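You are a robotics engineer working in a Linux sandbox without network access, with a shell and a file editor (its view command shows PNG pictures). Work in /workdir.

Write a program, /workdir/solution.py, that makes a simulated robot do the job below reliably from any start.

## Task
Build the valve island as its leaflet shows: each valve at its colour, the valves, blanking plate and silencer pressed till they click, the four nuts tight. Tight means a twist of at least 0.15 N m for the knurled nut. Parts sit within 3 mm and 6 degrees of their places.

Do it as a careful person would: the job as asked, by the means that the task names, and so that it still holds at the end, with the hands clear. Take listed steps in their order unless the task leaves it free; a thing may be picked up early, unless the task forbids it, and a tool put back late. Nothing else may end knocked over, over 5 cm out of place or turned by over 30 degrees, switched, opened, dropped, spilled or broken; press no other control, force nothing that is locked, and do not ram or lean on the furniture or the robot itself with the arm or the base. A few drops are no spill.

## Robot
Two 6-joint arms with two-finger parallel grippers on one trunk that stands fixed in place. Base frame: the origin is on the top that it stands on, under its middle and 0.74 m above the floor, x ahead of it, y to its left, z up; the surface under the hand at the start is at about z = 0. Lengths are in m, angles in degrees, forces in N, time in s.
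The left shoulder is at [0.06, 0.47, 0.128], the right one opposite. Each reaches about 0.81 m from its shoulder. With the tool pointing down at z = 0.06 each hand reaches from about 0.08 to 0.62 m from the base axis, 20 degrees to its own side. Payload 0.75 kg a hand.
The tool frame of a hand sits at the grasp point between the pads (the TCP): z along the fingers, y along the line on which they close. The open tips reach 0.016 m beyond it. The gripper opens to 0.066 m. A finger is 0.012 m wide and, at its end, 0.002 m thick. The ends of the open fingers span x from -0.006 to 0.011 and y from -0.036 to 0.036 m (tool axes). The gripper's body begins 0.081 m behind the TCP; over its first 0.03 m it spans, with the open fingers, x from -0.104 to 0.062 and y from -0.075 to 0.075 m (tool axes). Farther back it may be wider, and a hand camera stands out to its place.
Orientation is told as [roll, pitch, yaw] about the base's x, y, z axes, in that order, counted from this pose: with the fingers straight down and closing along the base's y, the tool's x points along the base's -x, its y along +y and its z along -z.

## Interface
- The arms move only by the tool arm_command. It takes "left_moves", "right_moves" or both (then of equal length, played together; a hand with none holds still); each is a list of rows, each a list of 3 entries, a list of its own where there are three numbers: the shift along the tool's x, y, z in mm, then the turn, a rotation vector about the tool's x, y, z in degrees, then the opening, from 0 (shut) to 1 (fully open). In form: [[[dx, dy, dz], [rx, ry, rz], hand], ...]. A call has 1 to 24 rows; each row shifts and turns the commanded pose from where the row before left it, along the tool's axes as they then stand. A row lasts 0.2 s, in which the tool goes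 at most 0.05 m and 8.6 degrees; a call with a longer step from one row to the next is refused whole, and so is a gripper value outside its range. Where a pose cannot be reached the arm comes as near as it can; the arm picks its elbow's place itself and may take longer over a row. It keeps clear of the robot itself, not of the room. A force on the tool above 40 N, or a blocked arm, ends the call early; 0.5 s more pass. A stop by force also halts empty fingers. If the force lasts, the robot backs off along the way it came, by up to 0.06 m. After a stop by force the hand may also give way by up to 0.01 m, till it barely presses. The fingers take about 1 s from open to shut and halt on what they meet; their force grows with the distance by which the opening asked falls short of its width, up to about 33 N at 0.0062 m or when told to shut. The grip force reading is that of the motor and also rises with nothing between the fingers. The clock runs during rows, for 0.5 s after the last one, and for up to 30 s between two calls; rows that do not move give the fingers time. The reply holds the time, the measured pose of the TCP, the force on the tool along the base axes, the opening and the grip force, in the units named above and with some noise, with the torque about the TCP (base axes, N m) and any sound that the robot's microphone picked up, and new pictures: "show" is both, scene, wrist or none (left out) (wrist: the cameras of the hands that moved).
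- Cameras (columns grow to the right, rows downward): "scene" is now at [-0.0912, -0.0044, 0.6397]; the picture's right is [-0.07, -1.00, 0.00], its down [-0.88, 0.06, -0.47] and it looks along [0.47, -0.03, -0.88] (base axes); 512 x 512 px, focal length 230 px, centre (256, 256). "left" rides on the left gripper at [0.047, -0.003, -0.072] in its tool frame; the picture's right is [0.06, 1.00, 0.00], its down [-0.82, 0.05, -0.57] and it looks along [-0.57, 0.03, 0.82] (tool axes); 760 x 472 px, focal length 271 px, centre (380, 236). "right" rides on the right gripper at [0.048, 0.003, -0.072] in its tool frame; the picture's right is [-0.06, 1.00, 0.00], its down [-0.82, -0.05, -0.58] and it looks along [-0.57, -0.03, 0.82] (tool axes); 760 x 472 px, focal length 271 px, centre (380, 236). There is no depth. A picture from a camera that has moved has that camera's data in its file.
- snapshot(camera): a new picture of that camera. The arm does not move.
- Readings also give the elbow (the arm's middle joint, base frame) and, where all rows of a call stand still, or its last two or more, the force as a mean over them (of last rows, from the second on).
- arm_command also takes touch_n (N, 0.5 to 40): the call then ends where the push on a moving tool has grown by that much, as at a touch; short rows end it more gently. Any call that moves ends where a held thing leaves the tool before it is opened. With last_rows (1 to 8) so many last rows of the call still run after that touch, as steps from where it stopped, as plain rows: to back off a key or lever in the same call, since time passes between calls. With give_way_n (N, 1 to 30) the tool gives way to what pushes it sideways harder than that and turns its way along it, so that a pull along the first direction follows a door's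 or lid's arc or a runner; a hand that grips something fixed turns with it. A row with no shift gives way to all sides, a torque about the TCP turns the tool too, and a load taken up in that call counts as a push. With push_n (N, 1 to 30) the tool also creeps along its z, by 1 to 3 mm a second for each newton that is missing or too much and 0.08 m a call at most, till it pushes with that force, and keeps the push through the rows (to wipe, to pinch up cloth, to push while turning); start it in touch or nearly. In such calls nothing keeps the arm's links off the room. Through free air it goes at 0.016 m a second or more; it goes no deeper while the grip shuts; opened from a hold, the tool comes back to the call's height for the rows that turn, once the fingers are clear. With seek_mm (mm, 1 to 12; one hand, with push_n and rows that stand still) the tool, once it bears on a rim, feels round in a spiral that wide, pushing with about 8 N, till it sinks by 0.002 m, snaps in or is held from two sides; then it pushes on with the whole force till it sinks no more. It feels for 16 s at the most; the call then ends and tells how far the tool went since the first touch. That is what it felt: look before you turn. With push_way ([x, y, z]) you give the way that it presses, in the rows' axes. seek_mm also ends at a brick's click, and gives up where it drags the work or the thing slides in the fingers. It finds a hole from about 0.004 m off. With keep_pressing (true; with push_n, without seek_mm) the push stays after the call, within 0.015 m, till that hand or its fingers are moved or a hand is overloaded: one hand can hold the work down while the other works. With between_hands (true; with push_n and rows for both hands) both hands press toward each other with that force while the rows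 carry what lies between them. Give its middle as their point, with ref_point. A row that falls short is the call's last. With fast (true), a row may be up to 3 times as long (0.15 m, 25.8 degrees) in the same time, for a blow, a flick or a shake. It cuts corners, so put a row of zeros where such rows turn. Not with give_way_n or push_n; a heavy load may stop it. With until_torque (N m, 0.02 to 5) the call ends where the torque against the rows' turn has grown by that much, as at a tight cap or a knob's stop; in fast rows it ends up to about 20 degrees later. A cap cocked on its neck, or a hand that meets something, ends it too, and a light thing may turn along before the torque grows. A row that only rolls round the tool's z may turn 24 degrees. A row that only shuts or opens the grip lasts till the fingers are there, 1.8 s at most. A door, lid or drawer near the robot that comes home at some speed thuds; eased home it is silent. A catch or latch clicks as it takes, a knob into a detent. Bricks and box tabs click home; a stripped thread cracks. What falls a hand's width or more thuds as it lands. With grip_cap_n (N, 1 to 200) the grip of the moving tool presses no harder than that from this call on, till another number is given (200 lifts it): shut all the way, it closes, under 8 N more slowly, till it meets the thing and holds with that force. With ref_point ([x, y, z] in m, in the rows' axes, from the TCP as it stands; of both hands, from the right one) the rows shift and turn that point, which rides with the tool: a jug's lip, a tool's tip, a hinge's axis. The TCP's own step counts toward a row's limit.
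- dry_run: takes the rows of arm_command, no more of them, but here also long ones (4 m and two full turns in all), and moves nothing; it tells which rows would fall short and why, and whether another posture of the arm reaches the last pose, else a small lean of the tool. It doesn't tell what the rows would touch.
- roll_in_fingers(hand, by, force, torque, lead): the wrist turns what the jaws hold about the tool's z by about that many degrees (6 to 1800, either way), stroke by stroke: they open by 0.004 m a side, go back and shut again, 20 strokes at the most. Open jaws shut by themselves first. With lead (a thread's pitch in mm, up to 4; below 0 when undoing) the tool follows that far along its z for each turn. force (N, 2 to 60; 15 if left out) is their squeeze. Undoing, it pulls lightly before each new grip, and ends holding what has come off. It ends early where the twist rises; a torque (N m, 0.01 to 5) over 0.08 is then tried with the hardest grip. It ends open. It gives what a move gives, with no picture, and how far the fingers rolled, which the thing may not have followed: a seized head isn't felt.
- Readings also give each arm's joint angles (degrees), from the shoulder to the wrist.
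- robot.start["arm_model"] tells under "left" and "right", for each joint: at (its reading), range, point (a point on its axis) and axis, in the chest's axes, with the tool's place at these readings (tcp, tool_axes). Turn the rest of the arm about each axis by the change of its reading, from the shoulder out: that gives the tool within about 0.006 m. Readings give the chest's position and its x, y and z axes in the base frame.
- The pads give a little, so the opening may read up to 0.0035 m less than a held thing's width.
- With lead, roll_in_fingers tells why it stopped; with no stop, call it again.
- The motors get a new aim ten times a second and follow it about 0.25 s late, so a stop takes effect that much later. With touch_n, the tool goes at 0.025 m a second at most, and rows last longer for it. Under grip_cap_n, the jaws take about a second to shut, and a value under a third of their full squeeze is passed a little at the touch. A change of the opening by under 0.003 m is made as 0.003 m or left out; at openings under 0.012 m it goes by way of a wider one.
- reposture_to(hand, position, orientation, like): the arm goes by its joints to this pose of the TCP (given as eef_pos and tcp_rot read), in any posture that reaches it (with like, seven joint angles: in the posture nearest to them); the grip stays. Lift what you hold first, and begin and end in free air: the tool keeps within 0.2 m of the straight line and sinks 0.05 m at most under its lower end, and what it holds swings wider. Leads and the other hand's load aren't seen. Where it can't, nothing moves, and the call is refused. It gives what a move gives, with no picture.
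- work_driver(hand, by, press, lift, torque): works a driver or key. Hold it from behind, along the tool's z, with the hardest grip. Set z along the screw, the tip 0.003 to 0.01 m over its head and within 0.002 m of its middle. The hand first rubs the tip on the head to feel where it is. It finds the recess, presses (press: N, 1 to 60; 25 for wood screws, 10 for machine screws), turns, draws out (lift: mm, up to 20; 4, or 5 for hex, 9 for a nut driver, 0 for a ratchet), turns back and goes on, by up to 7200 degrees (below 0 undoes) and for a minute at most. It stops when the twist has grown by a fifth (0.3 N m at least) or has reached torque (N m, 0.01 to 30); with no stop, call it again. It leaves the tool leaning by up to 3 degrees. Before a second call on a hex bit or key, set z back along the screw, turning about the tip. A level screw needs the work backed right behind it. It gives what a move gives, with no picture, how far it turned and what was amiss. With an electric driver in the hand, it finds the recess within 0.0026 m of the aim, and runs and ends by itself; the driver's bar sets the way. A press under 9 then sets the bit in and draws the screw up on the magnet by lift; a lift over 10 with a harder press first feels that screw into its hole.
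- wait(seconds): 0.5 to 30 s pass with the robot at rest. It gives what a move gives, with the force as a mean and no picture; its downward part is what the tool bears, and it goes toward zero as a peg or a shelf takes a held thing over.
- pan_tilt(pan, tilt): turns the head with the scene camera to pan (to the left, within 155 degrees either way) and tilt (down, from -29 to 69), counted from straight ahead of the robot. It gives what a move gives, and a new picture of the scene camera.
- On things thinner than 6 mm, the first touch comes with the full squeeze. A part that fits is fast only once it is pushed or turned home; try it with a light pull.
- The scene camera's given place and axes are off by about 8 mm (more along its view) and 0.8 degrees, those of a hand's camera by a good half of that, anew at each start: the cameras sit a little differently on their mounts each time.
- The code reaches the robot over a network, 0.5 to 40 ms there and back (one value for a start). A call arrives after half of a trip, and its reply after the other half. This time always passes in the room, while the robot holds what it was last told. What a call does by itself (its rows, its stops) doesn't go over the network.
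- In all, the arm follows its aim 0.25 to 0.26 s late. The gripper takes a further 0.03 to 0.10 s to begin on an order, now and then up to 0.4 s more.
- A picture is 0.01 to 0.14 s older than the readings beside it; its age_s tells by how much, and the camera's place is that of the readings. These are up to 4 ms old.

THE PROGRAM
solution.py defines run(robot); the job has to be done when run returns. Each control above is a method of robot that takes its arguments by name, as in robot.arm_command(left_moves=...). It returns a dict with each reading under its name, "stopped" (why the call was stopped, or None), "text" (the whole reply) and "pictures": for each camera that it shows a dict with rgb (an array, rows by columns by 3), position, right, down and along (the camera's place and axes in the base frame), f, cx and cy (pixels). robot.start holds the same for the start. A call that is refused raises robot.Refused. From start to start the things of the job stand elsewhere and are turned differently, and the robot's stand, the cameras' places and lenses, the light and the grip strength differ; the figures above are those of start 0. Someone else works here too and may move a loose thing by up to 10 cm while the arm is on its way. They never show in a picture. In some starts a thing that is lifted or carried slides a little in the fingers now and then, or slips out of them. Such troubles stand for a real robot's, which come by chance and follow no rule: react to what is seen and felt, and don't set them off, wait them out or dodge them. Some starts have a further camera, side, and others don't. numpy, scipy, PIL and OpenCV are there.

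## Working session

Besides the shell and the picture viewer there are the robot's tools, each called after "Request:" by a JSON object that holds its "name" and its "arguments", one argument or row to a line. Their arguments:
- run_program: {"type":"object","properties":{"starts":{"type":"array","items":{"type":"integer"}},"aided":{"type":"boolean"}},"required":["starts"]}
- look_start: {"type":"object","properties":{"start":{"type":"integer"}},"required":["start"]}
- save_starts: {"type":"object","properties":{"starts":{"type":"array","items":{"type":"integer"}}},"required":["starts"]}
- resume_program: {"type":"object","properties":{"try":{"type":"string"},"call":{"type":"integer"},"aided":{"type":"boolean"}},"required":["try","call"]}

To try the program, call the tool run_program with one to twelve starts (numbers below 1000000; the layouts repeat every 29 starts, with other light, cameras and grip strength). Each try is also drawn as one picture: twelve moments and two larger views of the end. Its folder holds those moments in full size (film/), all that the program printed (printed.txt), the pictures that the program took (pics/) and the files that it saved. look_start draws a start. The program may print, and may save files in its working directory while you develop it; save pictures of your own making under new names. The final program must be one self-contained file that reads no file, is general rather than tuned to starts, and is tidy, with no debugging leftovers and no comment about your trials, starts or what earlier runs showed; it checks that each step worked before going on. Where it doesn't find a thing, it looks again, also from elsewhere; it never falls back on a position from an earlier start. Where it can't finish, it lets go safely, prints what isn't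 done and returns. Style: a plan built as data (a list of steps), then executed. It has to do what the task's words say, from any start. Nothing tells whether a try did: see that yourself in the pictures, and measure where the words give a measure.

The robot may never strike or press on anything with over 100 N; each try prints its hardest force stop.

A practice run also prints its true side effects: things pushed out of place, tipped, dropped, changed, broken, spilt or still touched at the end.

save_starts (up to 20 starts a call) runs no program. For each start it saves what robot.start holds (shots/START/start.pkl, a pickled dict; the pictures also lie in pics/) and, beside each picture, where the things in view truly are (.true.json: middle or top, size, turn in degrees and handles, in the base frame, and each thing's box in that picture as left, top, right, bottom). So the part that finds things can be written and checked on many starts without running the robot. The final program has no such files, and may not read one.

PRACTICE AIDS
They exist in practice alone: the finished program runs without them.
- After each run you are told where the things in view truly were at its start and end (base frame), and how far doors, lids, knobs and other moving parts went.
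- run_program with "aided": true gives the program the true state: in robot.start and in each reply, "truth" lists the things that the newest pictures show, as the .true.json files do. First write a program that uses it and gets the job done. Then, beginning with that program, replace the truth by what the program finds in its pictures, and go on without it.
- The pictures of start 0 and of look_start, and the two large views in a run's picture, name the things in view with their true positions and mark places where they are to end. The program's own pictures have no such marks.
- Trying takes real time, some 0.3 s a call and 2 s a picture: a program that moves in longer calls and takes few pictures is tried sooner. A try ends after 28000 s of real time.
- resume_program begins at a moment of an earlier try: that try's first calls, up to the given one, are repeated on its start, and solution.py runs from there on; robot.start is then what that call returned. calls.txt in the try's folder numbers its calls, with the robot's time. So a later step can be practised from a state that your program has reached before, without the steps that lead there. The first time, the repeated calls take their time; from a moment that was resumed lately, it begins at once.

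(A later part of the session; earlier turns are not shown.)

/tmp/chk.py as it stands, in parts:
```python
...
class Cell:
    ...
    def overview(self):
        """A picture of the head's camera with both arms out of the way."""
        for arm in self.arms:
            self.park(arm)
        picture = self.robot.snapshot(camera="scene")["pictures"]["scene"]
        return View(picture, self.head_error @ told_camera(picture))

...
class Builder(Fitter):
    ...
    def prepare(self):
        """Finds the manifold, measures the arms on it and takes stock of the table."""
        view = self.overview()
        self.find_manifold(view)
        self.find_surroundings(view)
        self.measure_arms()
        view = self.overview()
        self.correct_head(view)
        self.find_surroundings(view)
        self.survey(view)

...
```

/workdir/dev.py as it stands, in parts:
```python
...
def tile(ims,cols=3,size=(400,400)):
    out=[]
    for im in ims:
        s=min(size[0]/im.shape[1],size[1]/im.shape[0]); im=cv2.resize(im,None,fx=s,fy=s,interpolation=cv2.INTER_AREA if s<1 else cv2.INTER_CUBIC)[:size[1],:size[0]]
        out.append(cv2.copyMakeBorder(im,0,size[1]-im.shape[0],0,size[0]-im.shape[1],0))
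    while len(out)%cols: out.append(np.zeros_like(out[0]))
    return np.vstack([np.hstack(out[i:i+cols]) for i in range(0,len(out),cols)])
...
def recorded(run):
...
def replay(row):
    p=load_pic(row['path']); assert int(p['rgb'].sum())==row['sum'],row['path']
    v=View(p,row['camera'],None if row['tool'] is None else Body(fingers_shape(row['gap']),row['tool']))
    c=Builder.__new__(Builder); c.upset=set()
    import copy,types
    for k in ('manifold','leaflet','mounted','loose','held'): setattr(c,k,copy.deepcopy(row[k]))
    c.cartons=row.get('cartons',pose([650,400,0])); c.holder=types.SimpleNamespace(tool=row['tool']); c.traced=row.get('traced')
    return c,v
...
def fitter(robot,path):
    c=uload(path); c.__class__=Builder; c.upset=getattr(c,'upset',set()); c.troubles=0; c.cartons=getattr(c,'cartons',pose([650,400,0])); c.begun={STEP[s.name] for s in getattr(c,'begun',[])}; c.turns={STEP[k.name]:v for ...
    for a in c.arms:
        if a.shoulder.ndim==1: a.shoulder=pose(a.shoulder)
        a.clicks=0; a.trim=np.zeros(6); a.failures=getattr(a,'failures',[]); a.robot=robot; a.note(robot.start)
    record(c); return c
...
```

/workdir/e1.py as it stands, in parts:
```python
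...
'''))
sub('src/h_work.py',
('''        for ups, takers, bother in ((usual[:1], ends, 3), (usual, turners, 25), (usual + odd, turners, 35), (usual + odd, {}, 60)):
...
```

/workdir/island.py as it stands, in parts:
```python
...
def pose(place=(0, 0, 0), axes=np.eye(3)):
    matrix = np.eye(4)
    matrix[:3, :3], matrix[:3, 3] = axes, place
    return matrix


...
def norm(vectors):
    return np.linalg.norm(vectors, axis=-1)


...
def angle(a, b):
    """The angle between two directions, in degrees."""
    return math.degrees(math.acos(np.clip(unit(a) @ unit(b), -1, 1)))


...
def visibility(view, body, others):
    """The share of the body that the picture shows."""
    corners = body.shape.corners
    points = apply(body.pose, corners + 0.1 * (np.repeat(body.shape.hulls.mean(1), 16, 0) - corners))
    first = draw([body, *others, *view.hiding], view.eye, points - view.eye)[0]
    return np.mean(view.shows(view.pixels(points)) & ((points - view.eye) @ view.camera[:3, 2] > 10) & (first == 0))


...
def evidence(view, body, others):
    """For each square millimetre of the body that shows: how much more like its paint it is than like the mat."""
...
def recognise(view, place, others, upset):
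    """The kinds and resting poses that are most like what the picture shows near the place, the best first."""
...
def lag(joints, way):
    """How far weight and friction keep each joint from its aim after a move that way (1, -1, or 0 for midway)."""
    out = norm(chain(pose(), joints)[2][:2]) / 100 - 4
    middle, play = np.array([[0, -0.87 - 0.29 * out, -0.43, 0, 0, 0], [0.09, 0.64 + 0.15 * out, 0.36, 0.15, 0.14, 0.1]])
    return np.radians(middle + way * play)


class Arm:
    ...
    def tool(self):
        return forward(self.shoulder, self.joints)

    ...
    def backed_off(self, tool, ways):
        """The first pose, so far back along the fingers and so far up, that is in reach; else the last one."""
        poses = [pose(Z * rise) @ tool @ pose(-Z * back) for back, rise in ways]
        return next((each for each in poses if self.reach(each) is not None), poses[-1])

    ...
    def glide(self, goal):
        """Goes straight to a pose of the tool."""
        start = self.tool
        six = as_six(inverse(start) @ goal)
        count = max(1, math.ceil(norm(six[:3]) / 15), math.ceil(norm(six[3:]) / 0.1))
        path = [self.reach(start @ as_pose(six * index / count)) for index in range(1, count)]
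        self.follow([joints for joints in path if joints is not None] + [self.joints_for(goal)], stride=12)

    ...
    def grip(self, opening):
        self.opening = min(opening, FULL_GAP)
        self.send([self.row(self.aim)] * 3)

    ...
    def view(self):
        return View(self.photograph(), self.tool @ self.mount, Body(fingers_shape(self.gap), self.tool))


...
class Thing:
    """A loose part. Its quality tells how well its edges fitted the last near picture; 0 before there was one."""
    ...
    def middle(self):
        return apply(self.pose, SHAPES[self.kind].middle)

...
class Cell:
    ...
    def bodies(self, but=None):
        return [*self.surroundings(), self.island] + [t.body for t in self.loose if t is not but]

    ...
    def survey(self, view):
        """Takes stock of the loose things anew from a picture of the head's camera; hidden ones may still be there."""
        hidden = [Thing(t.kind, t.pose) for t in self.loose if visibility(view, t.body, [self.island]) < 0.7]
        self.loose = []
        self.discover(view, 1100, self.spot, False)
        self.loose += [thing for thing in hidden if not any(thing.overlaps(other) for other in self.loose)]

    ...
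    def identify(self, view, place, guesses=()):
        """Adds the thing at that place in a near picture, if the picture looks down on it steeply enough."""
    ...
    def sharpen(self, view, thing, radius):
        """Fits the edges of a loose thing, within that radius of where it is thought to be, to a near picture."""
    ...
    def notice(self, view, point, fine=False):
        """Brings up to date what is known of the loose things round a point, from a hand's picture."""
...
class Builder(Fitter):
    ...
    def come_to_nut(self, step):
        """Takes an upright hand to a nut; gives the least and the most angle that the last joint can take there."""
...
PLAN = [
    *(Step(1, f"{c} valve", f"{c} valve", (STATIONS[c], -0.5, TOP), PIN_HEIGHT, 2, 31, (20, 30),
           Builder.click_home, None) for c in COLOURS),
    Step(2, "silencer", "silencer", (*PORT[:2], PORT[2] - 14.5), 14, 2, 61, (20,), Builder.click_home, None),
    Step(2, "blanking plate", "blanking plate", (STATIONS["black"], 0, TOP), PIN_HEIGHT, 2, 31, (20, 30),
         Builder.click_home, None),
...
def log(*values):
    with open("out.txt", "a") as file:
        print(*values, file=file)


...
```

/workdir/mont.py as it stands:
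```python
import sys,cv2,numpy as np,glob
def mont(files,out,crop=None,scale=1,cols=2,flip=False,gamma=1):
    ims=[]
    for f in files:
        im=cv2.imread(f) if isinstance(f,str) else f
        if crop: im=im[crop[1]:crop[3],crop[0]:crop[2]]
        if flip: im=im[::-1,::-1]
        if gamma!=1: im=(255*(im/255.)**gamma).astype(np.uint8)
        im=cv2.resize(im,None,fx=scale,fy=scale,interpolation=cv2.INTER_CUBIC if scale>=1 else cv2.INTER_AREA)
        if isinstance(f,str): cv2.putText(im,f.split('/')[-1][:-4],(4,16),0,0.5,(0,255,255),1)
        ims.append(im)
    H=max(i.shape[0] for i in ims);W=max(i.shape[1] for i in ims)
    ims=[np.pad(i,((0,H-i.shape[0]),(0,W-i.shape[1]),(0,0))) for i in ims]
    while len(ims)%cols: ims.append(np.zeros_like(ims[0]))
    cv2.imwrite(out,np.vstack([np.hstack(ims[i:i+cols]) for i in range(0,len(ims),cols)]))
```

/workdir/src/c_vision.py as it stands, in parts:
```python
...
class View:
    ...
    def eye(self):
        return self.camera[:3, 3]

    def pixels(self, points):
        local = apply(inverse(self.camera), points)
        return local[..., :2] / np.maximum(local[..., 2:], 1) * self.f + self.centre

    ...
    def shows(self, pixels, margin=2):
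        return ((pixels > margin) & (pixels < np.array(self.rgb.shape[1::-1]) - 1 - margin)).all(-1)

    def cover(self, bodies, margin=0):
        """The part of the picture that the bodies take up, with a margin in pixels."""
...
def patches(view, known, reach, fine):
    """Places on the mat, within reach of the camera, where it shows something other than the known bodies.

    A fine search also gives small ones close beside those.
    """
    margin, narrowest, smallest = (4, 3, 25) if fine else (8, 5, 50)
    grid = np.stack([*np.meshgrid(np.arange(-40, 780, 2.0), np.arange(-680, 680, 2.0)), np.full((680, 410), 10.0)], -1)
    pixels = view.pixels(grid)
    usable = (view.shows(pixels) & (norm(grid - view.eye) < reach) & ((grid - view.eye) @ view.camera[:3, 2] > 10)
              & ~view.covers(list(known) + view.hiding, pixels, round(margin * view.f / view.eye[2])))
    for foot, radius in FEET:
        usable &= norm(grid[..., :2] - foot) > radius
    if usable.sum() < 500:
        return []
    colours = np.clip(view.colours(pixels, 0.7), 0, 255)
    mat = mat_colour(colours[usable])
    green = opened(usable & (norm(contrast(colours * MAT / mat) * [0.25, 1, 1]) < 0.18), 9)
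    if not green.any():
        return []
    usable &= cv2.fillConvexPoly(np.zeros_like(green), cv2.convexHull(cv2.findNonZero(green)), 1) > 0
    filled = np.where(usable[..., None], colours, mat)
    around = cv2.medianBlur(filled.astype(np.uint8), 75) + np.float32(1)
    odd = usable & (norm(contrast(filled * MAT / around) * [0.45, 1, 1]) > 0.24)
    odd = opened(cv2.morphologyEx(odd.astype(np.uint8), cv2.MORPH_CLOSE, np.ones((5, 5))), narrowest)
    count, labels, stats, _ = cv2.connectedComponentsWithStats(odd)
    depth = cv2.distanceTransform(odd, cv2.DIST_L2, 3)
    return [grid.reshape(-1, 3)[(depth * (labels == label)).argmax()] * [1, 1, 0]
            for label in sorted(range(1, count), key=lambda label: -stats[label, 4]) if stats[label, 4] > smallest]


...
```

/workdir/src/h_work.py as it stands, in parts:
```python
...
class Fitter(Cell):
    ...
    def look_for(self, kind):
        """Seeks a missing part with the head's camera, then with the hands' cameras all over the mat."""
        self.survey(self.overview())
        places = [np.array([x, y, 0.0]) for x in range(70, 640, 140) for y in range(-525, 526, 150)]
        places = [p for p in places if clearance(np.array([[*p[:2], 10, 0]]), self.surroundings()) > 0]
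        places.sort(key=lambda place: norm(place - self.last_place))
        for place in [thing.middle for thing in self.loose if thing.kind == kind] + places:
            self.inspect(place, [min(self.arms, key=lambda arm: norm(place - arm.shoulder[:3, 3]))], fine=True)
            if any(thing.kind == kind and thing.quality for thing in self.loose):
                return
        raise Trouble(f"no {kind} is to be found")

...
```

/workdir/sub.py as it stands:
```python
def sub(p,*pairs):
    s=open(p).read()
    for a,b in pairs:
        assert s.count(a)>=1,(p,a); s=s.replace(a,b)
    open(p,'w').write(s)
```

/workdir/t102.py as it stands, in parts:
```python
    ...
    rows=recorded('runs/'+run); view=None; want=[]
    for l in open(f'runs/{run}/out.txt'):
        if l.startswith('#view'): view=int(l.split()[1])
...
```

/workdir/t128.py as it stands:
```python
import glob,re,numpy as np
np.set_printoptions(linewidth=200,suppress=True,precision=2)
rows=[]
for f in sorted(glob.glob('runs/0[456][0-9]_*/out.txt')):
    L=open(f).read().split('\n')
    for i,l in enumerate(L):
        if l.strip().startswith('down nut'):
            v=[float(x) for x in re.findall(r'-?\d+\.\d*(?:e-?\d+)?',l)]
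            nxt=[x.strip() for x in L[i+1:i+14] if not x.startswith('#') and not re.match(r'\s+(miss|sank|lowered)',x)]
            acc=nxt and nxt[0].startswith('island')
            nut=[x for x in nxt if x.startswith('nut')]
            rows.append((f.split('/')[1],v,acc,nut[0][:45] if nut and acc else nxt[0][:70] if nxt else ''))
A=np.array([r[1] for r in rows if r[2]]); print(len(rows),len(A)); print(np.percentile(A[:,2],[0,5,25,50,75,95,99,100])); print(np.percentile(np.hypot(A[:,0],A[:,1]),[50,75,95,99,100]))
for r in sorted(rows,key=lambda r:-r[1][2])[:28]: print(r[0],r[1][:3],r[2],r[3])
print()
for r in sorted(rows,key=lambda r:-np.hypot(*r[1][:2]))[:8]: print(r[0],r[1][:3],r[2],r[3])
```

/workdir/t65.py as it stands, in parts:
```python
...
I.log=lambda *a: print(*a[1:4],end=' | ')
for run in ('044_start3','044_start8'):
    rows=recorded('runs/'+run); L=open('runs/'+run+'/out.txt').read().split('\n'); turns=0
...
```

```bash
cd /workdir && grep -h "TROUBLE" runs/0[456][0-9]_*/out.txt | sed 's/TROUBLE [a-z]* //' | cut -c1-70 | sort | uniq -c | sort -rn | head -24; cat >> t128.py <<'E'
print()
for r in sorted(rows,key=lambda r:-r[1][2]):
    if 8.6<r[1][2]<10.29: print(r[0],r[1][:3],r[2],r[3])
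E
python t128.py | tail -n +41
cat > t129.py <<'E'
from dev import *
import re
ims=[]
for run in ['046_start10','051_start65','059_start103','051_start74','044_start3','050_start58','058_start94','056_start81']:
    L=open(f'runs/{run}/out.txt').read().split('\n'); rows=recorded('runs/'+run)
    for i,l in enumerate(L):
        if l.strip().startswith('down nut'):
            v=[float(x) for x in re.findall(r'-?\d+\.\d*(?:e-?\d+)?',l)]
            if 9.9<v[2]<11:
                k=int([x for x in L[i:] if x.startswith('#view')][0].split()[1])
                j=[n for n in range(i,len(L)) if L[n].startswith('   nut ')][0]; k2=int([x for x in L[:j] if x.startswith('#view')][-1].split()[1])
                for kk in (k,k2):
                    im=cv2.imread(rows[kk]['path'])[40:200,220:380]; im=cv2.resize(im,None,fx=2,fy=2,interpolation=cv2.INTER_CUBIC); cv2.putText(im,f'{run[9:]} {kk} {v[2] if kk==k else "on"}',(2,14),0,.5,(0,0,255),1); ims.append(im)
                break
cv2.imwrite('v/a.png',tile(ims,4,(320,320)))
E
python t129.py
```

```text
     16 valve the left arm didn't get where it was sent
     10 nut the fingers don't hold the nut as they should
      8 coil no coil is in sight and in reach
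      7 plate the part doesn't get any nearer
      7 nut the nut can't be made out on its stem
      6 nut no nut is to be found
      5 ready the left camera saw too little of the manifold
      5 nut no hand can get at the nut
      4 the right arm didn't get where it was sent
      4 the left camera saw too little of the manifold
      4 nut the left arm is at the end of its reach
      3 nut the nut turns without getting tight
      3 coil the right arm is at the end of its reach
      3 coil the right arm didn't get where it was sent
      2 valve the yellow valve can't be made out in the fingers
      2 valve the right arm was stopped in row 5 (right hand): the held thing 
      2 valve the left arm was stopped in row 5 (left hand): the held thing le
      2 valve the left arm was stopped in row 16 (left hand): the held thing l
      2 the silencer can't be made out in the fingers
      2 coil the right arm was stopped in row 4 (right hand): the held thing l
      2 coil the coil doesn't go onto its seat
      1 valve the right arm was stopped in row 9 (right hand): the held thing 
      1 valve the left arm was stopped in row 9 (left hand): the held thing le
      1 valve the left arm was stopped in row 8 (left hand): the held thing le

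050_start63 [0.69, -0.05, 10.09] False held 0.97 90 [-0.01  0.16  0.17  0.15 -0.04 -0.  ]
058_start97 [0.59, -0.52, 9.95] False held 0.91 85 [-0.    0.15  0.37 -0.25  0.03  0.  ]
056_start81 [0.21, 0.36, 9.85] True nut 0.7 [-0.63 -0.78] 2.3 [-0.05 -0.5  24.61]
056_start81 [-0.08, 0.34, 9.79] False slid? 0.77 0.84 [-0.22  0.18  0.44 -0.35  0.96  0.  ]
056_start81 [-0.1, 0.04, 9.77] False slid? 0.74 0.79 [-0.14  0.08  0.21 -1.85  0.7  -0.02]
051_start65 [0.22, 0.87, 9.75] False held 0.81 67 [-0.08  0.08 -0.49 -0.06  0.    0.  ]
056_start81 [-0.26, 0.17, 9.74] False slid? 0.79 0.79 [-0.03 -0.12  0.28 -1.18  0.4  -0.  ]
045_start10 [0.07, -0.67, 9.7] True nut 0.62 0.78 [ 0.21 -0.37] -1.1 [-0.15 -1.03
056_start89 [0.22, 0.16, 9.33] True nut 0.98 [-0.24 -0.29] -1.6 [-0.05 -0.2  23.5
059_start99 [0.54, -0.24, 9.32] True nut 0.8 [ 0.12 -0.49] 0.1 [ 1.07 -0.6  24.57]
050_start60 [0.28, -0.16, 9.27] True nut 0.74 [ 0.04 -0.25] 1.2 [-0.54  1.83 25.13
058_start98 [-0.13, 0.12, 9.17] True nut 0.78 [-0.21 -0.02] 0.1 [-2.    0.12 24.08
058_start96 [-0.53, -1.89, 9.16] True nut 0.66 [-0.1  -0.25] -0.5 [ 0.48  0.08 24.0
051_start66 [-0.06, 0.7, 9.04] True nut 0.75 [ 0.58 -0.84] 2.4 [-1.6  -0.64 23.78
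059_start104 [0.48, -0.22, 9.01] True nut 0.74 [-0.46 -0.65] 0.4 [-0.06 -0.76 24.53
045_start9 [-0.14, 0.43, 8.96] True nut 0.64 0.75 [-0.26 -0.65] -1.5 [ 0.64  1.22
044_start8 [-0.01, 0.19, 8.95] True nut 0.95 53 [ 0.41 -2.32 -2.61] [-2.76  0.62 
045_start11 [0.14, 0.34, 8.87] True nut 0.77 0.71 [-0.26 -0.02] -1.2 [-0.57  0.9 
065_start117 [0.54, -1.2, 8.87] True nut 0.39 [ 3.66 -1.4 ] -11.5 [ 4.25 -3.13 21.
059_start101 [0.18, 0.31, 8.86] True nut 0.93 [ 0.03 -0.48] 0.8 [ 0.77  0.55 22.05
058_start98 [-0.23, 0.17, 8.85] True nut 0.82 [ 0.13 -0.48] -0.7 [ 1.17  0.49 22.1
062_start113 [0.57, -0.27, 8.84] True nut 0.74 [-0.43 -0.62] -0.4 [-0.95 -1.41 23.7
050_start60 [0.37, 1.04, 8.83] True nut 0.76 [ 0.14 -0.64] 0.2 [ 0.44 -0.1  23.39
059_start99 [-0.21, 0.22, 8.8] True nut 0.78 [ 0.05 -0.3 ] 0.4 [-0.16 -1.07 22.52
050_start60 [0.46, 0.93, 8.64] True nut 0.69 [ 0.66 -0.75] -1.4 [ 1.3  -0.65 22.2
```

View /workdir/v/a.png

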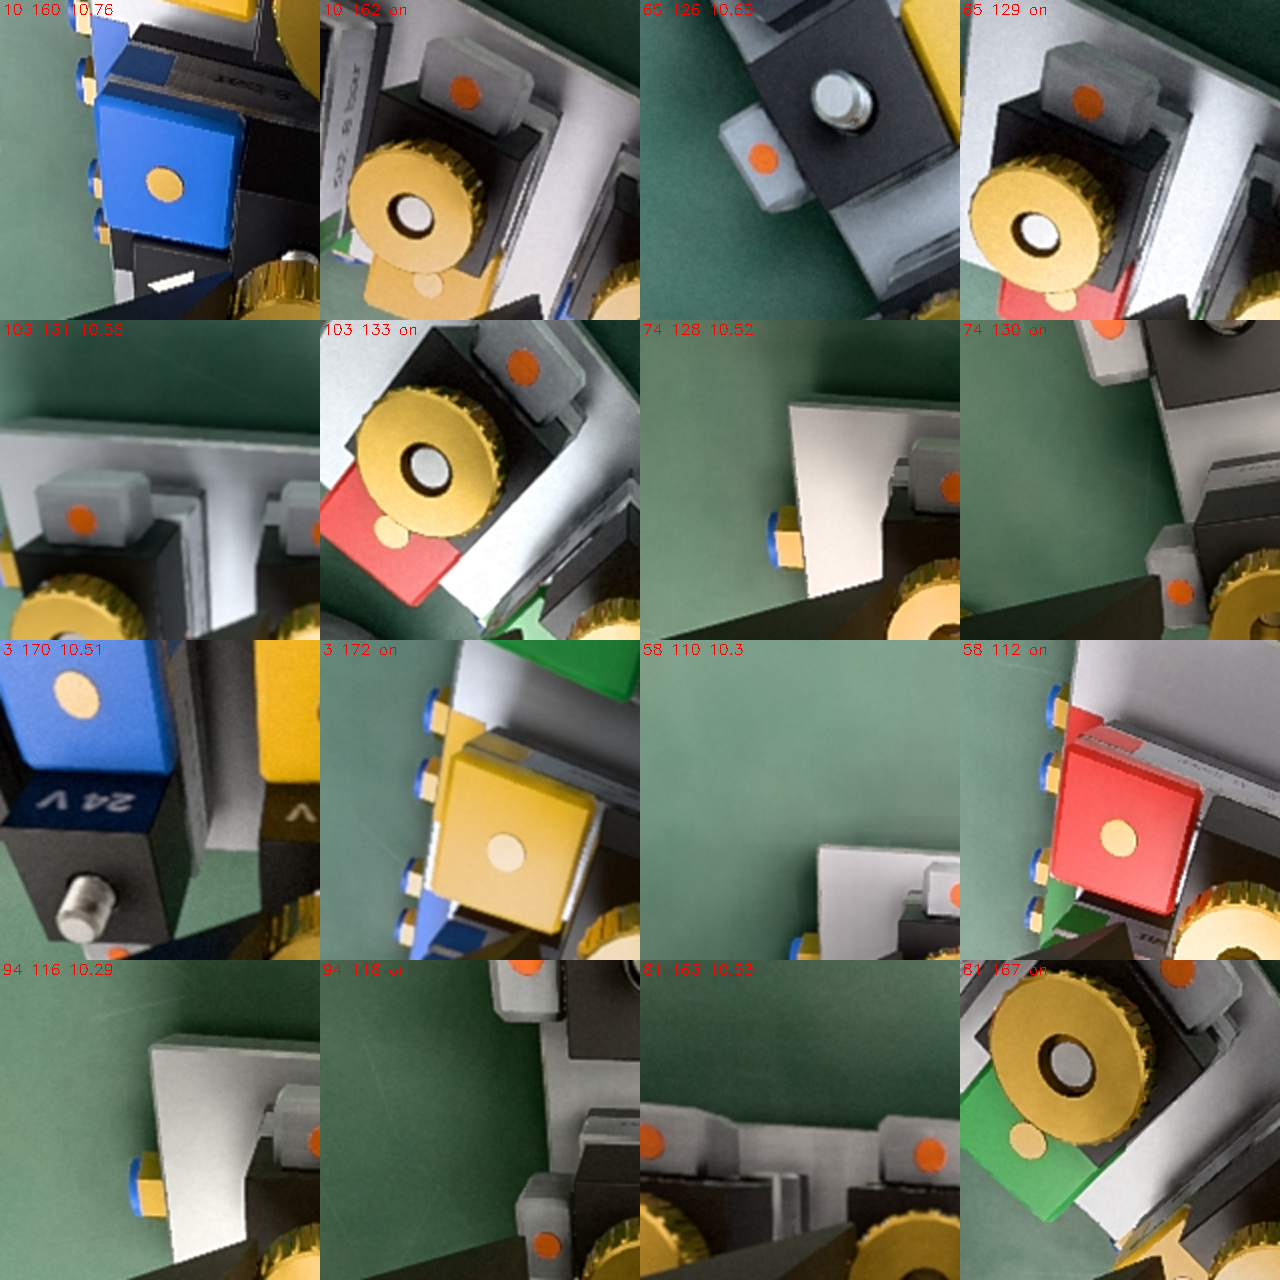

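```bash
cd /workdir && sed -i 's/\[40:200,220:380\]/[150:260,325:435]/; s/fx=2,fy=2/fx=2.4,fy=2.4/; s/(320,320)/(264,264)/' t129.py && python t129.py
```

```text
(no output)
```

View /workdir/v/a.png

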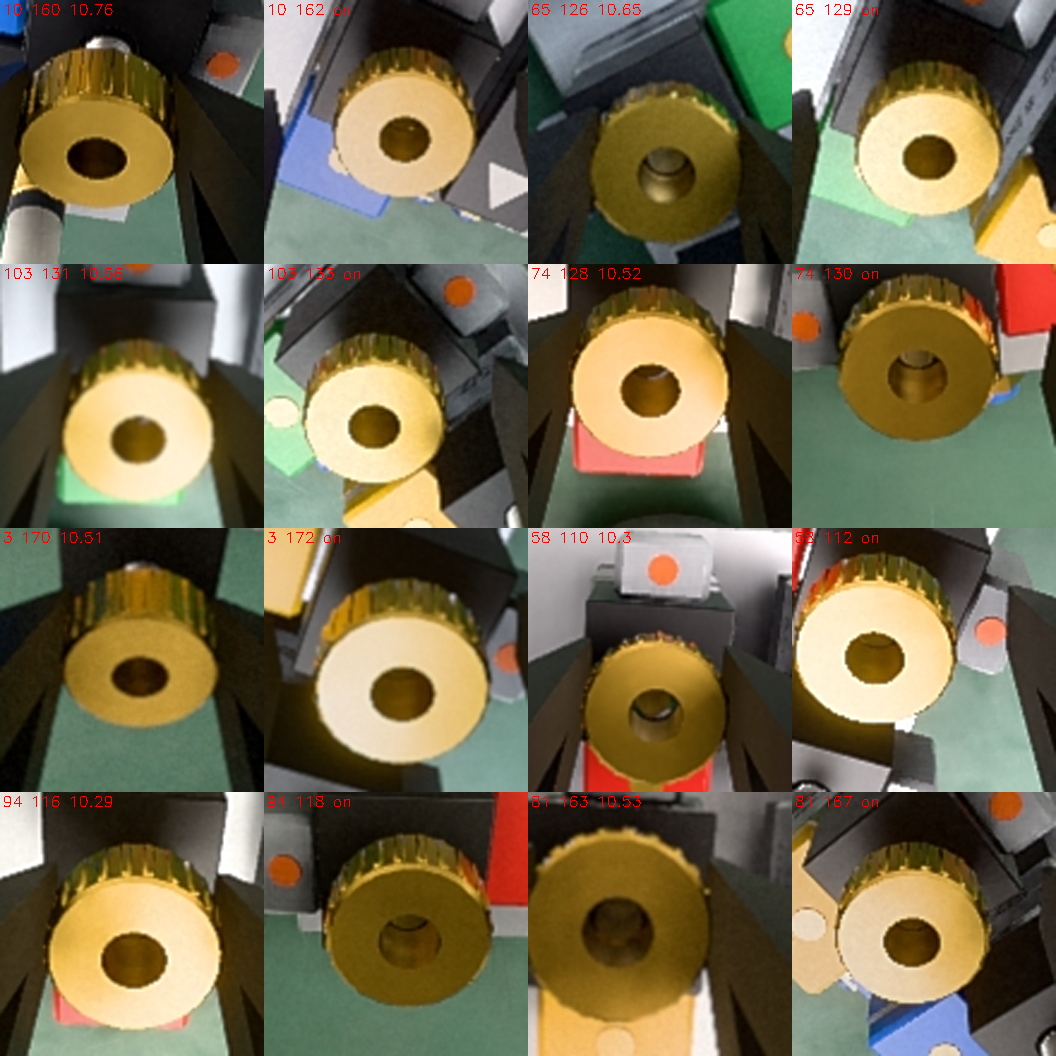

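```bash
cd /workdir && python - <<'E'
from sub import sub
sub('src/c_vision.py',("""    grid = np.stack([*np.meshgrid(np.arange(-40, 780, 2.0), np.arange(-680, 680, 2.0)), np.full((680, 410), 10.0)], -1)
""","""    grid = np.stack([*np.meshgrid(np.arange(-90, 780, 2.0), np.arange(-680, 680, 2.0)), np.full((680, 435), 10.0)], -1)
"""))
sub('src/h_work.py',("for x in range(70, 640, 140) for y","for x in range(-10, 640, 128) for y"))
E
sh build.sh; cat > t130.py <<'E'
from dev import *
I.log=lambda *a:None
rows=recorded('runs/065_start117'); ims=[]
for i in range(61,100):
    c,v=replay(rows[i]); c.upset={'nut'}; c.loose=[]
    px=v.pixels(np.array([-44,-370,11.]))
    if not v.shows(px) or norm(v.eye-[-44,-370,11])>(330 if v.hiding else 2000): continue
    if v.hiding: c.notice(v,np.array([0,0,1000.]),True)
    else: c.survey(v)
    print(i,v.eye.round(),round(angle(v.eye-[-44,-370,0],Z)),[p.round() for p in patches(v,c.bodies(),330 if v.hiding else 1100,bool(v.hiding))],[(t.kind,t.middle.round()) for t in c.loose])
    im=np.ascontiguousarray((255*(v.rgb[...,::-1]/255.)**.75).astype(np.uint8))
    m=v.cover(c.bodies()+v.hiding,0); cs,_=cv2.findContours(m,cv2.RETR_LIST,cv2.CHAIN_APPROX_NONE); cv2.drawContours(im,cs,-1,(255,0,255),1)
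    cv2.circle(im,tuple(px.round().astype(int)),22,(0,0,255),1); cv2.putText(im,str(i),(5,30),0,1,(0,255,255),2); ims.append(im)
cv2.imwrite('v/a.png',tile(ims[:6],2,(760,472)))
E
python t130.py
```

```text
61 [-84.   0. 638.] 30 [array([46., 24.,  0.]), array([ -48., -376.,    0.])] [('holder', array([ 379., -402.,    9.]))]
66 [-84.   0. 638.] 30 [array([46., 26.,  0.]), array([ -48., -376.,    0.])] [('holder', array([ 379., -402.,    9.]))]
```

View /workdir/v/a.png

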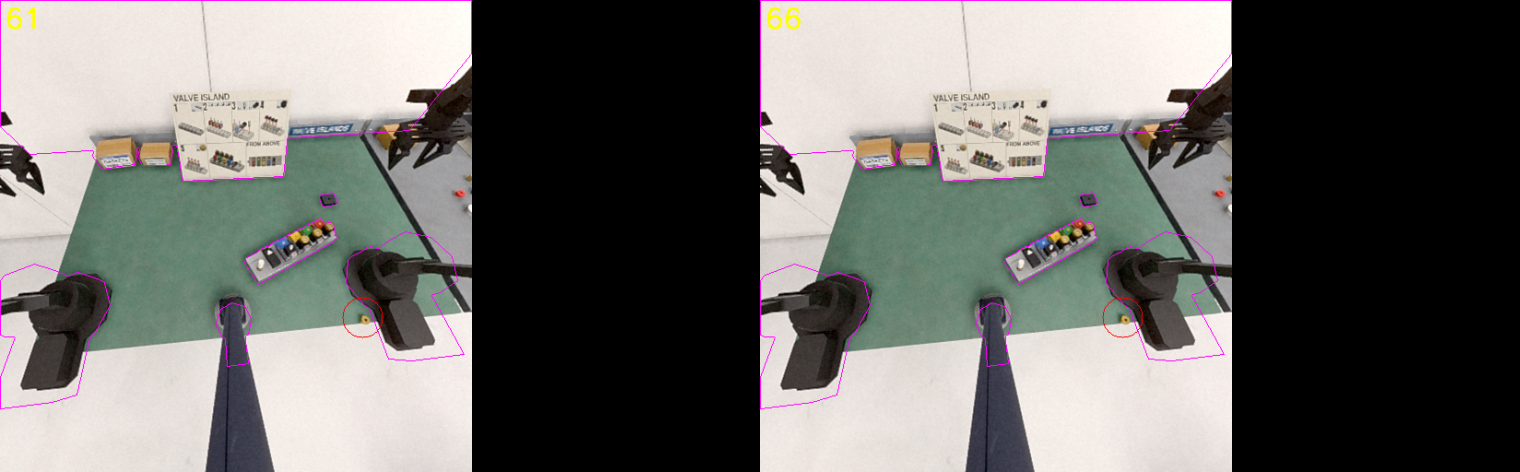

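```bash
cd /workdir && python - <<'E'
from sub import sub
sub('src/h_work.py',("""        self.survey(self.overview())
        places = [""","""        view = self.overview()
        self.survey(view)
        likely = [thing.middle for thing in self.loose if thing.kind == kind] + patches(view, self.bodies(), 1100, False)
        places = ["""),
("""        for place in [thing.middle for thing in self.loose if thing.kind == kind] + places:
""","""        for place in likely + places:
"""))
E
sed -i 's/likely = \[thing.middle for thing in self.loose if thing.kind == kind\] + patches/likely = [each.middle for each in self.loose if each.kind == kind] + patches/' src/h_work.py
sh build.sh; python strip.py /tmp/chk.py; cat > t131.py <<'E'
from dev import *
I.log=lambda *a:None
rows=recorded('runs/065_start117'); ims=[]
for i in (201,202,203,288):
    c,v=replay(rows[i]); px=v.pixels(np.array([-47,-374,7.])).round().astype(int)
    im=(255*(v.rgb[...,::-1]/255.)**.75).astype(np.uint8); im=cv2.copyMakeBorder(im,100,100,100,100,0)[px[1]:px[1]+200,px[0]:px[0]+200]
    ims.append(cv2.resize(im,None,fx=2,fy=2,interpolation=cv2.INTER_CUBIC)); print(i,v.eye.round(),round(angle(v.eye-[-47,-374,0],Z)))
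cv2.imwrite('v/a.png',np.hstack(ims))
E
python t131.py; grep -n "wait" runs/065_start117/calls.txt; grep -n "#view 61 " -B3 -A2 runs/065_start117/out.txt; python - <<'E'
import sys; sys.path.insert(0,'/workdir')
from dev import *
rows=recorded('/workdir/runs/065_start117'); print([rows[i]['path'][-14:] for i in (53,54,55,60,61)])
E
```

```text
2222 lines; 0 over 120
201 [ 107. -250.  248.] 39
202 [ -20. -296.  150.] 29
203 [ -37. -324.  121.] 23
288 [  31. -202.  247.] 38
1117:1117 1745.3 s wait
1179:1179 1965.1 s wait
1670:1670 3202.8 s wait
2099:2099 4157.5 s wait
152-   island 0.8 586 [ 0.28 -0.8   0.05 -0.02  0.03 -0.03]
153-   present 0.62 0.62 -0.0
154-TROUBLE blue nut the nut is not on its seat
155:#view 61 scene
156-   manifold 0.86 0.8 [ 182. -210.]
157-#view 62 right
['1348_right.png', '1350_right.png', '1363_right.png', '1384_right.png', '1393_scene.png']
```

View /workdir/v/a.png

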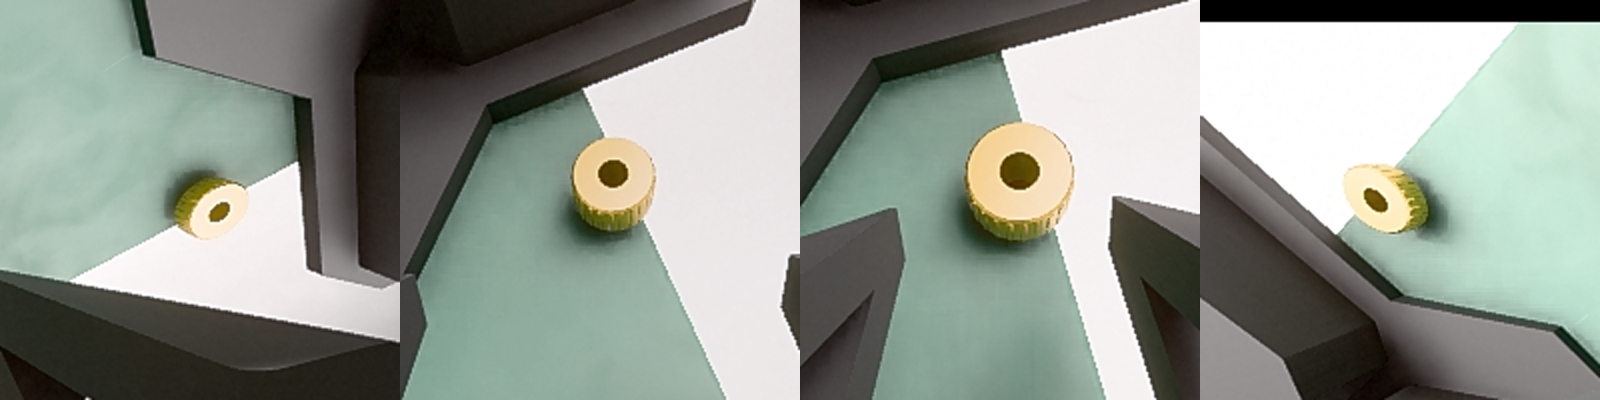

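```bash
cd /workdir && awk '$1>=1349 && $1<=1364' runs/065_start117/calls.txt; cat > t132.py <<'E'
from dev import *
I.log=lambda *a:print(*a)
rows=recorded('runs/065_start117')
for i in (201,202):
    c,v=replay(rows[i]); c.upset={'nut'}; c.loose=[]
    p=np.array([-40,-370,0.])
    print([(m.kind,round(m.likeness,2),m.pose[2,2].round(1)) for m in recognise(v,p,c.bodies(),c.upset)])
    c.identify(v,p,[Thing('nut',pose(p))])
E
python t132.py
```

```text
1349 2313.1 s arm_command
1350 2313.1 s snapshot
1351 2316.4 s arm_command
1352 2316.4 s snapshot
1353 2320.5 s arm_command
1354 2320.5 s snapshot
1355 2327.6 s arm_command
1356 2330.7 s arm_command
1357 2336.1 s arm_command
1358 2337.2 s arm_command
1359 2337.2 s snapshot
1360 2341.3 s arm_command
1361 2341.3 s snapshot
1362 2349.5 s arm_command
1363 2353.6 s arm_command
1364 2357.2 s arm_command
[('silencer', 0.65, np.float64(0.0)), ('silencer', 0.65, np.float64(0.0)), ('nut', 0.61, np.float64(0.0)), ('nut', 0.6, np.float64(0.0)), ('yellow valve', 0.58, np.float64(0.0))]
   identify [ -40. -370.    0.] nut [ -44. -370.   11.] [1.   5.42] 0.58
[('silencer', 0.7, np.float64(0.0)), ('nut', 0.68, np.float64(1.0)), ('nut', 0.68, np.float64(0.0)), ('nut', 0.67, np.float64(-1.0)), ('nut', 0.66, np.float64(0.0))]
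   identify [ -40. -370.    0.] nut [ -52. -376.    7.] [1.   6.71] 0.91
```

```bash
cd /workdir && python - <<'E'
L=[l.split() for l in open('runs/065_start117/calls.txt')]
s=[int(l[0]) for l in L if int(l[0])>1117 and l[3]=='snapshot'][2:]
print(s[52:57]); print([' '.join(l) for l in L if s[54]<=int(l[0])<=s[55]])
E
cat > t133.py <<'E'
from dev import *
rows=recorded('runs/065_start117')
c,v=replay(rows[201]); c.upset={'nut'}; c.loose=[]
for p in ([-40,-370,0],[-50,-376,0]):
    t=Thing('nut',pose(p)); c.sharpen(v,t,10); g=evidence(v,t.body,c.bodies()[:5]); print(t.middle,t.quality,g.mean(),math.log(max(g.sum(),1)),visibility(v,t.body,c.bodies()))
E
python t133.py
```

```text
[1276, 1279, 1281, 1294, 1301]
['1281 2181.8 s snapshot', '1282 2183.7 s reposture_to', '1283 2184.4 s reposture_to', '1284 2185.2 s reposture_to', '1285 2185.9 s reposture_to', '1286 2187.1 s arm_command', '1287 2188.2 s arm_command', '1288 2188.9 s reposture_to', '1289 2190.5 s arm_command', '1290 2192.8 s arm_command', '1291 2194.4 s arm_command', '1292 2199.7 s arm_command', '1293 2202.2 s arm_command', '1294 2202.2 s snapshot']
[ -44.95 -371.11    7.02] 0.5947712418300654 0.07976083325920373 4.472522915767642 1.0
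[ -44.95 -371.11    7.02] 0.5947712418300654 0.07976083325920373 4.472522915767642 1.0
```

```bash
cd /workdir && cat > solution.py <<'E'
import sys; sys.path.insert(0,'/workdir')
from dev import *
def run(robot):
    c=fitter(robot,'/workdir/runs/065_start117/ready.pkl'); a=c.arms[1]
    a.opening=0; a.way=np.zeros(6); a.aim=a.read+lag(a.read,0)
    def show(tag):
        a.view(); log(tag,a.tool[:3,3].round(2),round(a.gap,1),a.force)
    show('held')
    for gap in (24,28,34,47):
        a.grip(gap); show(gap)
    a.glide(a.backed_off(a.tool,[(60,0)])); show('back')
E
```

```text
(no output)
```

Request:
{"name": "resume_program", "arguments": {
  "try": "065_start117",
  "call": 1288
}}

```text
start 117: the program ran to its end; ended at 2196 s after 11 calls; force stops 0; side effects: none; picture: runs/066_start117/film.png
truly, at the start (base frame, m): valve manifold middle [0.185, -0.215, 0.025], turned 113.0 degrees; solenoid coil middle [0.356, -0.165, 0.014], turned -81.0 degrees; solenoid coil middle [0.468, -0.172, 0.014], turned -6.0 degrees; solenoid coil middle [0.377, -0.32, 0.014], turned -164.0 degrees; solenoid coil middle [0.242, -0.457, 0.014], turned -10.0 degrees; red valve middle [0.318, 0.309, 0.036], turned -109.0 degrees; knurled nut middle [0.172, 0.134, 0.007], turned -73.0 degrees; green valve middle [0.341, 0.068, 0.015], turned -167.0 degrees; knurled nut middle [0.43, 0.117, 0.007], turned 94.0 degrees; yellow valve middle [0.189, 0.341, 0.015], turned 57.0 degrees; knurled nut middle [0.32, 0.147, 0.007], turned -75.0 degrees; blue valve middle [0.061, 0.145, 0.015], turned -21.0 degrees; knurled nut middle [0.447, 0.411, 0.007], turned 77.0 degrees; silencer middle [0.443, -0.411, 0.009], turned -79.0 degrees; blanking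 plate middle [0.432, -0.254, 0.01], turned -78.0 degrees; valve island leaflet middle [0.627, -0.054, 0.133], turned -92.0 degrees
truly, at the end (base frame, m): valve manifold middle [0.185, -0.215, 0.025], turned 114.0 degrees; solenoid coil middle [0.206, -0.322, 0.08], turned 113.0 degrees; solenoid coil middle [0.167, -0.233, 0.08], turned 112.0 degrees; solenoid coil middle [0.187, -0.278, 0.08], turned 113.0 degrees; solenoid coil middle [0.149, -0.188, 0.08], turned 112.0 degrees; red valve middle [0.224, -0.313, 0.07], turned 113.0 degrees; knurled nut middle [0.212, -0.319, 0.101], turned 19.0 degrees; green valve middle [0.205, -0.269, 0.07], turned 113.0 degrees; knurled nut middle [0.173, -0.231, 0.101], turned -148.0 degrees; yellow valve middle [0.186, -0.225, 0.07], turned 113.0 degrees; knurled nut middle [0.192, -0.275, 0.101], turned 29.0 degrees; blue valve middle [0.167, -0.181, 0.07], turned 113.0 degrees; knurled nut middle [0.154, -0.187, 0.109], turned -113.0 degrees; silencer middle [0.121, -0.095, 0.063], turned -151.0 degrees; blanking plate middle [0.148, -0.137, 0.044], turned 114.0 degrees; silencer holder middle [0.38, -0.405, 0.009], turned -90.0 degrees
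```

```bash
cd /workdir && grep -v "#view" runs/066_start117/out.txt; python - <<'E'
import glob,cv2,os
from dev import tile
fs=sorted(glob.glob('runs/066_start117/pics/*right.png'),key=lambda p:int(os.path.basename(p).split('_')[0]))[-6:]
cv2.imwrite('v/a.png',tile([cv2.resize(cv2.imread(f)[60:280,280:500],None,fx=2,fy=2,interpolation=cv2.INTER_CUBIC) for f in fs],3,(440,440)))
E
```

```text
held [ 155.2  -185.16  120.12] 21.3 [ 0.4 -1.1 -1.3]
24 [ 154.91 -185.04  120.24] 24.1 [ 0.3  0.3 -0.8]
28 [ 155.5  -185.26  120.21] 28.3 [0.8 0.7 0.2]
34 [ 155.3  -185.05  120.32] 34.2 [-0.5 -0.3 -0.7]
47 [ 155.01 -184.94  120.34] 47.3 [-0.1 -0.1 -1.2]
back [ 154.96 -185.09  179.5 ] 47.3 [-0.2  0.  -7.7]
```

View /workdir/v/a.png

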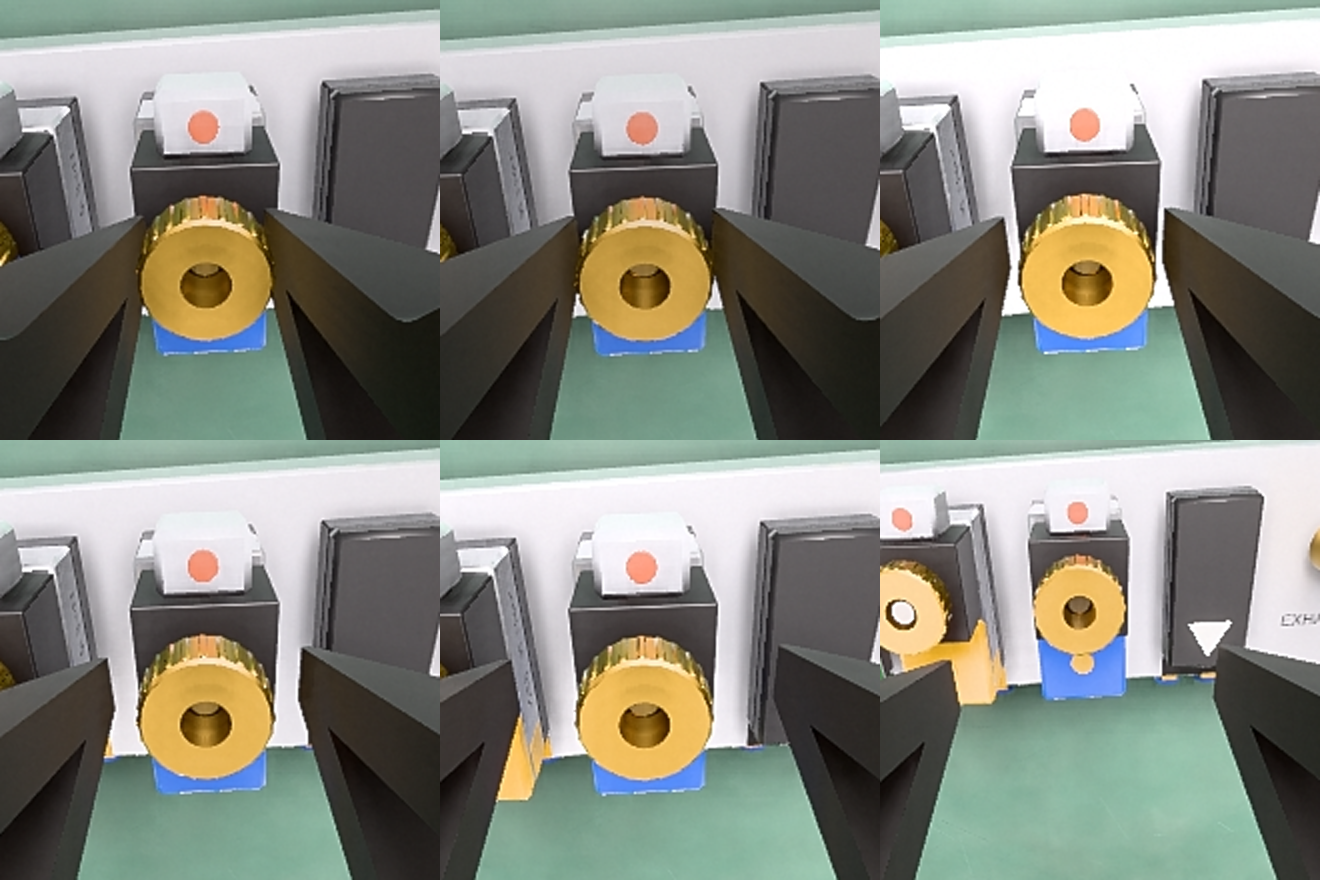

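```bash
cd /workdir && cat > solution.py <<'E'
def run(robot):
    print({k:v for k,v in robot.start.items() if k.startswith('right') or k=='time_s'})
    robot.snapshot(camera='right'); robot.wait(seconds=3); robot.snapshot(camera='right')
E
```

```text
(no output)
```

Request:
{"name": "resume_program", "arguments": {
  "try": "065_start117",
  "call": 1289
}}

```text
start 117: the program ran to its end; ended at 2194 s after 3 calls; force stops 0; side effects: none; picture: runs/067_start117/film.png
truly, at the start (base frame, m): valve manifold middle [0.185, -0.215, 0.025], turned 113.0 degrees; solenoid coil middle [0.356, -0.165, 0.014], turned -81.0 degrees; solenoid coil middle [0.468, -0.172, 0.014], turned -6.0 degrees; solenoid coil middle [0.377, -0.32, 0.014], turned -164.0 degrees; solenoid coil middle [0.242, -0.457, 0.014], turned -10.0 degrees; red valve middle [0.318, 0.309, 0.036], turned -109.0 degrees; knurled nut middle [0.172, 0.134, 0.007], turned -73.0 degrees; green valve middle [0.341, 0.068, 0.015], turned -167.0 degrees; knurled nut middle [0.43, 0.117, 0.007], turned 94.0 degrees; yellow valve middle [0.189, 0.341, 0.015], turned 57.0 degrees; knurled nut middle [0.32, 0.147, 0.007], turned -75.0 degrees; blue valve middle [0.061, 0.145, 0.015], turned -21.0 degrees; knurled nut middle [0.447, 0.411, 0.007], turned 77.0 degrees; silencer middle [0.443, -0.411, 0.009], turned -79.0 degrees; blanking plate middle [0.432, -0.254, 0.01], turned -78.0 degrees; valve island leaflet middle [0.627, -0.054, 0.133], turned -92.0 degrees
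truly, at the end (base frame, m): valve manifold middle [0.185, -0.215, 0.025], turned 114.0 degrees; solenoid coil middle [0.206, -0.322, 0.08], turned 113.0 degrees; solenoid coil middle [0.167, -0.233, 0.08], turned 112.0 degrees; solenoid coil middle [0.187, -0.278, 0.08], turned 113.0 degrees; solenoid coil middle [0.149, -0.188, 0.08], turned 112.0 degrees; red valve middle [0.224, -0.313, 0.07], turned 113.0 degrees; knurled nut middle [0.212, -0.319, 0.101], turned 19.0 degrees; green valve middle [0.205, -0.269, 0.07], turned 113.0 degrees; knurled nut middle [0.173, -0.231, 0.101], turned -148.0 degrees; yellow valve middle [0.186, -0.225, 0.07], turned 113.0 degrees; knurled nut middle [0.192, -0.275, 0.101], turned 29.0 degrees; blue valve middle [0.167, -0.181, 0.07], turned 113.0 degrees; knurled nut middle [0.154, -0.187, 0.109], turned -113.0 degrees; silencer middle [0.121, -0.095, 0.063], turned -151.0 degrees; blanking plate middle [0.148, -0.137, 0.044], turned 114.0 degrees
{'time_s': 2190.4, 'right_eef_pos': [0.1592, -0.1876, 0.1201], 'right_tcp_rot': [-1.3, -1.6, 23.6], 'right_ft_force': [-0.4, -0.4, -1.6], 'right_mean force': [-0.24, -0.65, -1.2], 'right_moment': [0.06, -0.1, 0.0], 'right_finger_gap': 0.0473, 'right_gripper_force': 0.1, 'right_joint angles': [72.0, -7.2, 0.0, 119.4, -2.2, 67.8, 49.3], 'right_elbow': [0.067, -0.4499, 0.433], "right joints allow a turn about the tool's z of": [120.0, -220.0]}
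```

Request:
{"name": "resume_program", "arguments": {
  "try": "065_start117",
  "call": 1291
}}

```text
start 117: the program ran to its end; ended at 2198 s after 3 calls; force stops 0; side effects: none; picture: runs/068_start117/film.png
truly, at the start (base frame, m): valve manifold middle [0.185, -0.215, 0.025], turned 113.0 degrees; solenoid coil middle [0.356, -0.165, 0.014], turned -81.0 degrees; solenoid coil middle [0.468, -0.172, 0.014], turned -6.0 degrees; solenoid coil middle [0.377, -0.32, 0.014], turned -164.0 degrees; solenoid coil middle [0.242, -0.457, 0.014], turned -10.0 degrees; red valve middle [0.318, 0.309, 0.036], turned -109.0 degrees; knurled nut middle [0.172, 0.134, 0.007], turned -73.0 degrees; green valve middle [0.341, 0.068, 0.015], turned -167.0 degrees; knurled nut middle [0.43, 0.117, 0.007], turned 94.0 degrees; yellow valve middle [0.189, 0.341, 0.015], turned 57.0 degrees; knurled nut middle [0.32, 0.147, 0.007], turned -75.0 degrees; blue valve middle [0.061, 0.145, 0.015], turned -21.0 degrees; knurled nut middle [0.447, 0.411, 0.007], turned 77.0 degrees; silencer middle [0.443, -0.411, 0.009], turned -79.0 degrees; blanking plate middle [0.432, -0.254, 0.01], turned -78.0 degrees; valve island leaflet middle [0.627, -0.054, 0.133], turned -92.0 degrees
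truly, at the end (base frame, m): valve manifold middle [0.185, -0.215, 0.025], turned 114.0 degrees; solenoid coil middle [0.206, -0.322, 0.08], turned 113.0 degrees; solenoid coil middle [0.167, -0.233, 0.08], turned 112.0 degrees; solenoid coil middle [0.187, -0.278, 0.08], turned 113.0 degrees; solenoid coil middle [0.149, -0.188, 0.08], turned 112.0 degrees; red valve middle [0.224, -0.313, 0.07], turned 113.0 degrees; knurled nut middle [0.212, -0.319, 0.101], turned 19.0 degrees; green valve middle [0.205, -0.269, 0.07], turned 113.0 degrees; knurled nut middle [0.173, -0.231, 0.101], turned -148.0 degrees; yellow valve middle [0.186, -0.225, 0.07], turned 113.0 degrees; knurled nut middle [0.192, -0.275, 0.101], turned 29.0 degrees; blue valve middle [0.167, -0.181, 0.07], turned 113.0 degrees; knurled nut middle [0.154, -0.187, 0.109], turned -113.0 degrees; silencer middle [0.121, -0.095, 0.063], turned -151.0 degrees; blanking plate middle [0.148, -0.137, 0.044], turned 114.0 degrees; silencer holder middle [0.38, -0.405, 0.009], turned -90.0 degrees
{'time_s': 2194.3, 'right_eef_pos': [0.16, -0.1875, 0.1797], 'right_tcp_rot': [-1.4, -1.9, 23.2], 'right_ft_force': [0.2, 1.2, -5.8], 'right_mean force': [0.37, 0.88, -5.78], 'right_moment': [0.07, 0.06, -0.04], 'right_finger_gap': 0.0392, 'right_gripper_force': 0.1, 'right_joint angles': [72.1, -10.5, 0.0, 110.9, -2.3, 79.4, 49.2], 'right_elbow': [0.061, -0.4659, 0.434], "right joints allow a turn about the tool's z of": [120.0, -220.0]}
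```

```bash
cd /workdir && cat > solution.py <<'E'
import sys; sys.path.insert(0,'/workdir')
from dev import *
def run(robot):
    c=fitter(robot,'/workdir/runs/065_start117/ready.pkl'); a=c.arms[1]
    c.mounted=list(PLAN); c.holder=a
    a.opening=39; a.way=np.zeros(6); a.aim=a.read+lag(a.read,0)
    old=a.send
    def slow(rows,**o):
        for i in range(0,len(rows),4):
            r=old(rows[i:i+4],**o); a.view(); log('at',r['time_s'],a.tool[:3,3].round(1),np.degrees(a.joints).round())
        return r
    a.send=slow
    def stop(*x): raise SystemExit
    c.look_at_island=stop
    try: c.come_to_nut(PLAN[-1])
    except SystemExit: pass
E
```

```text
(no output)
```

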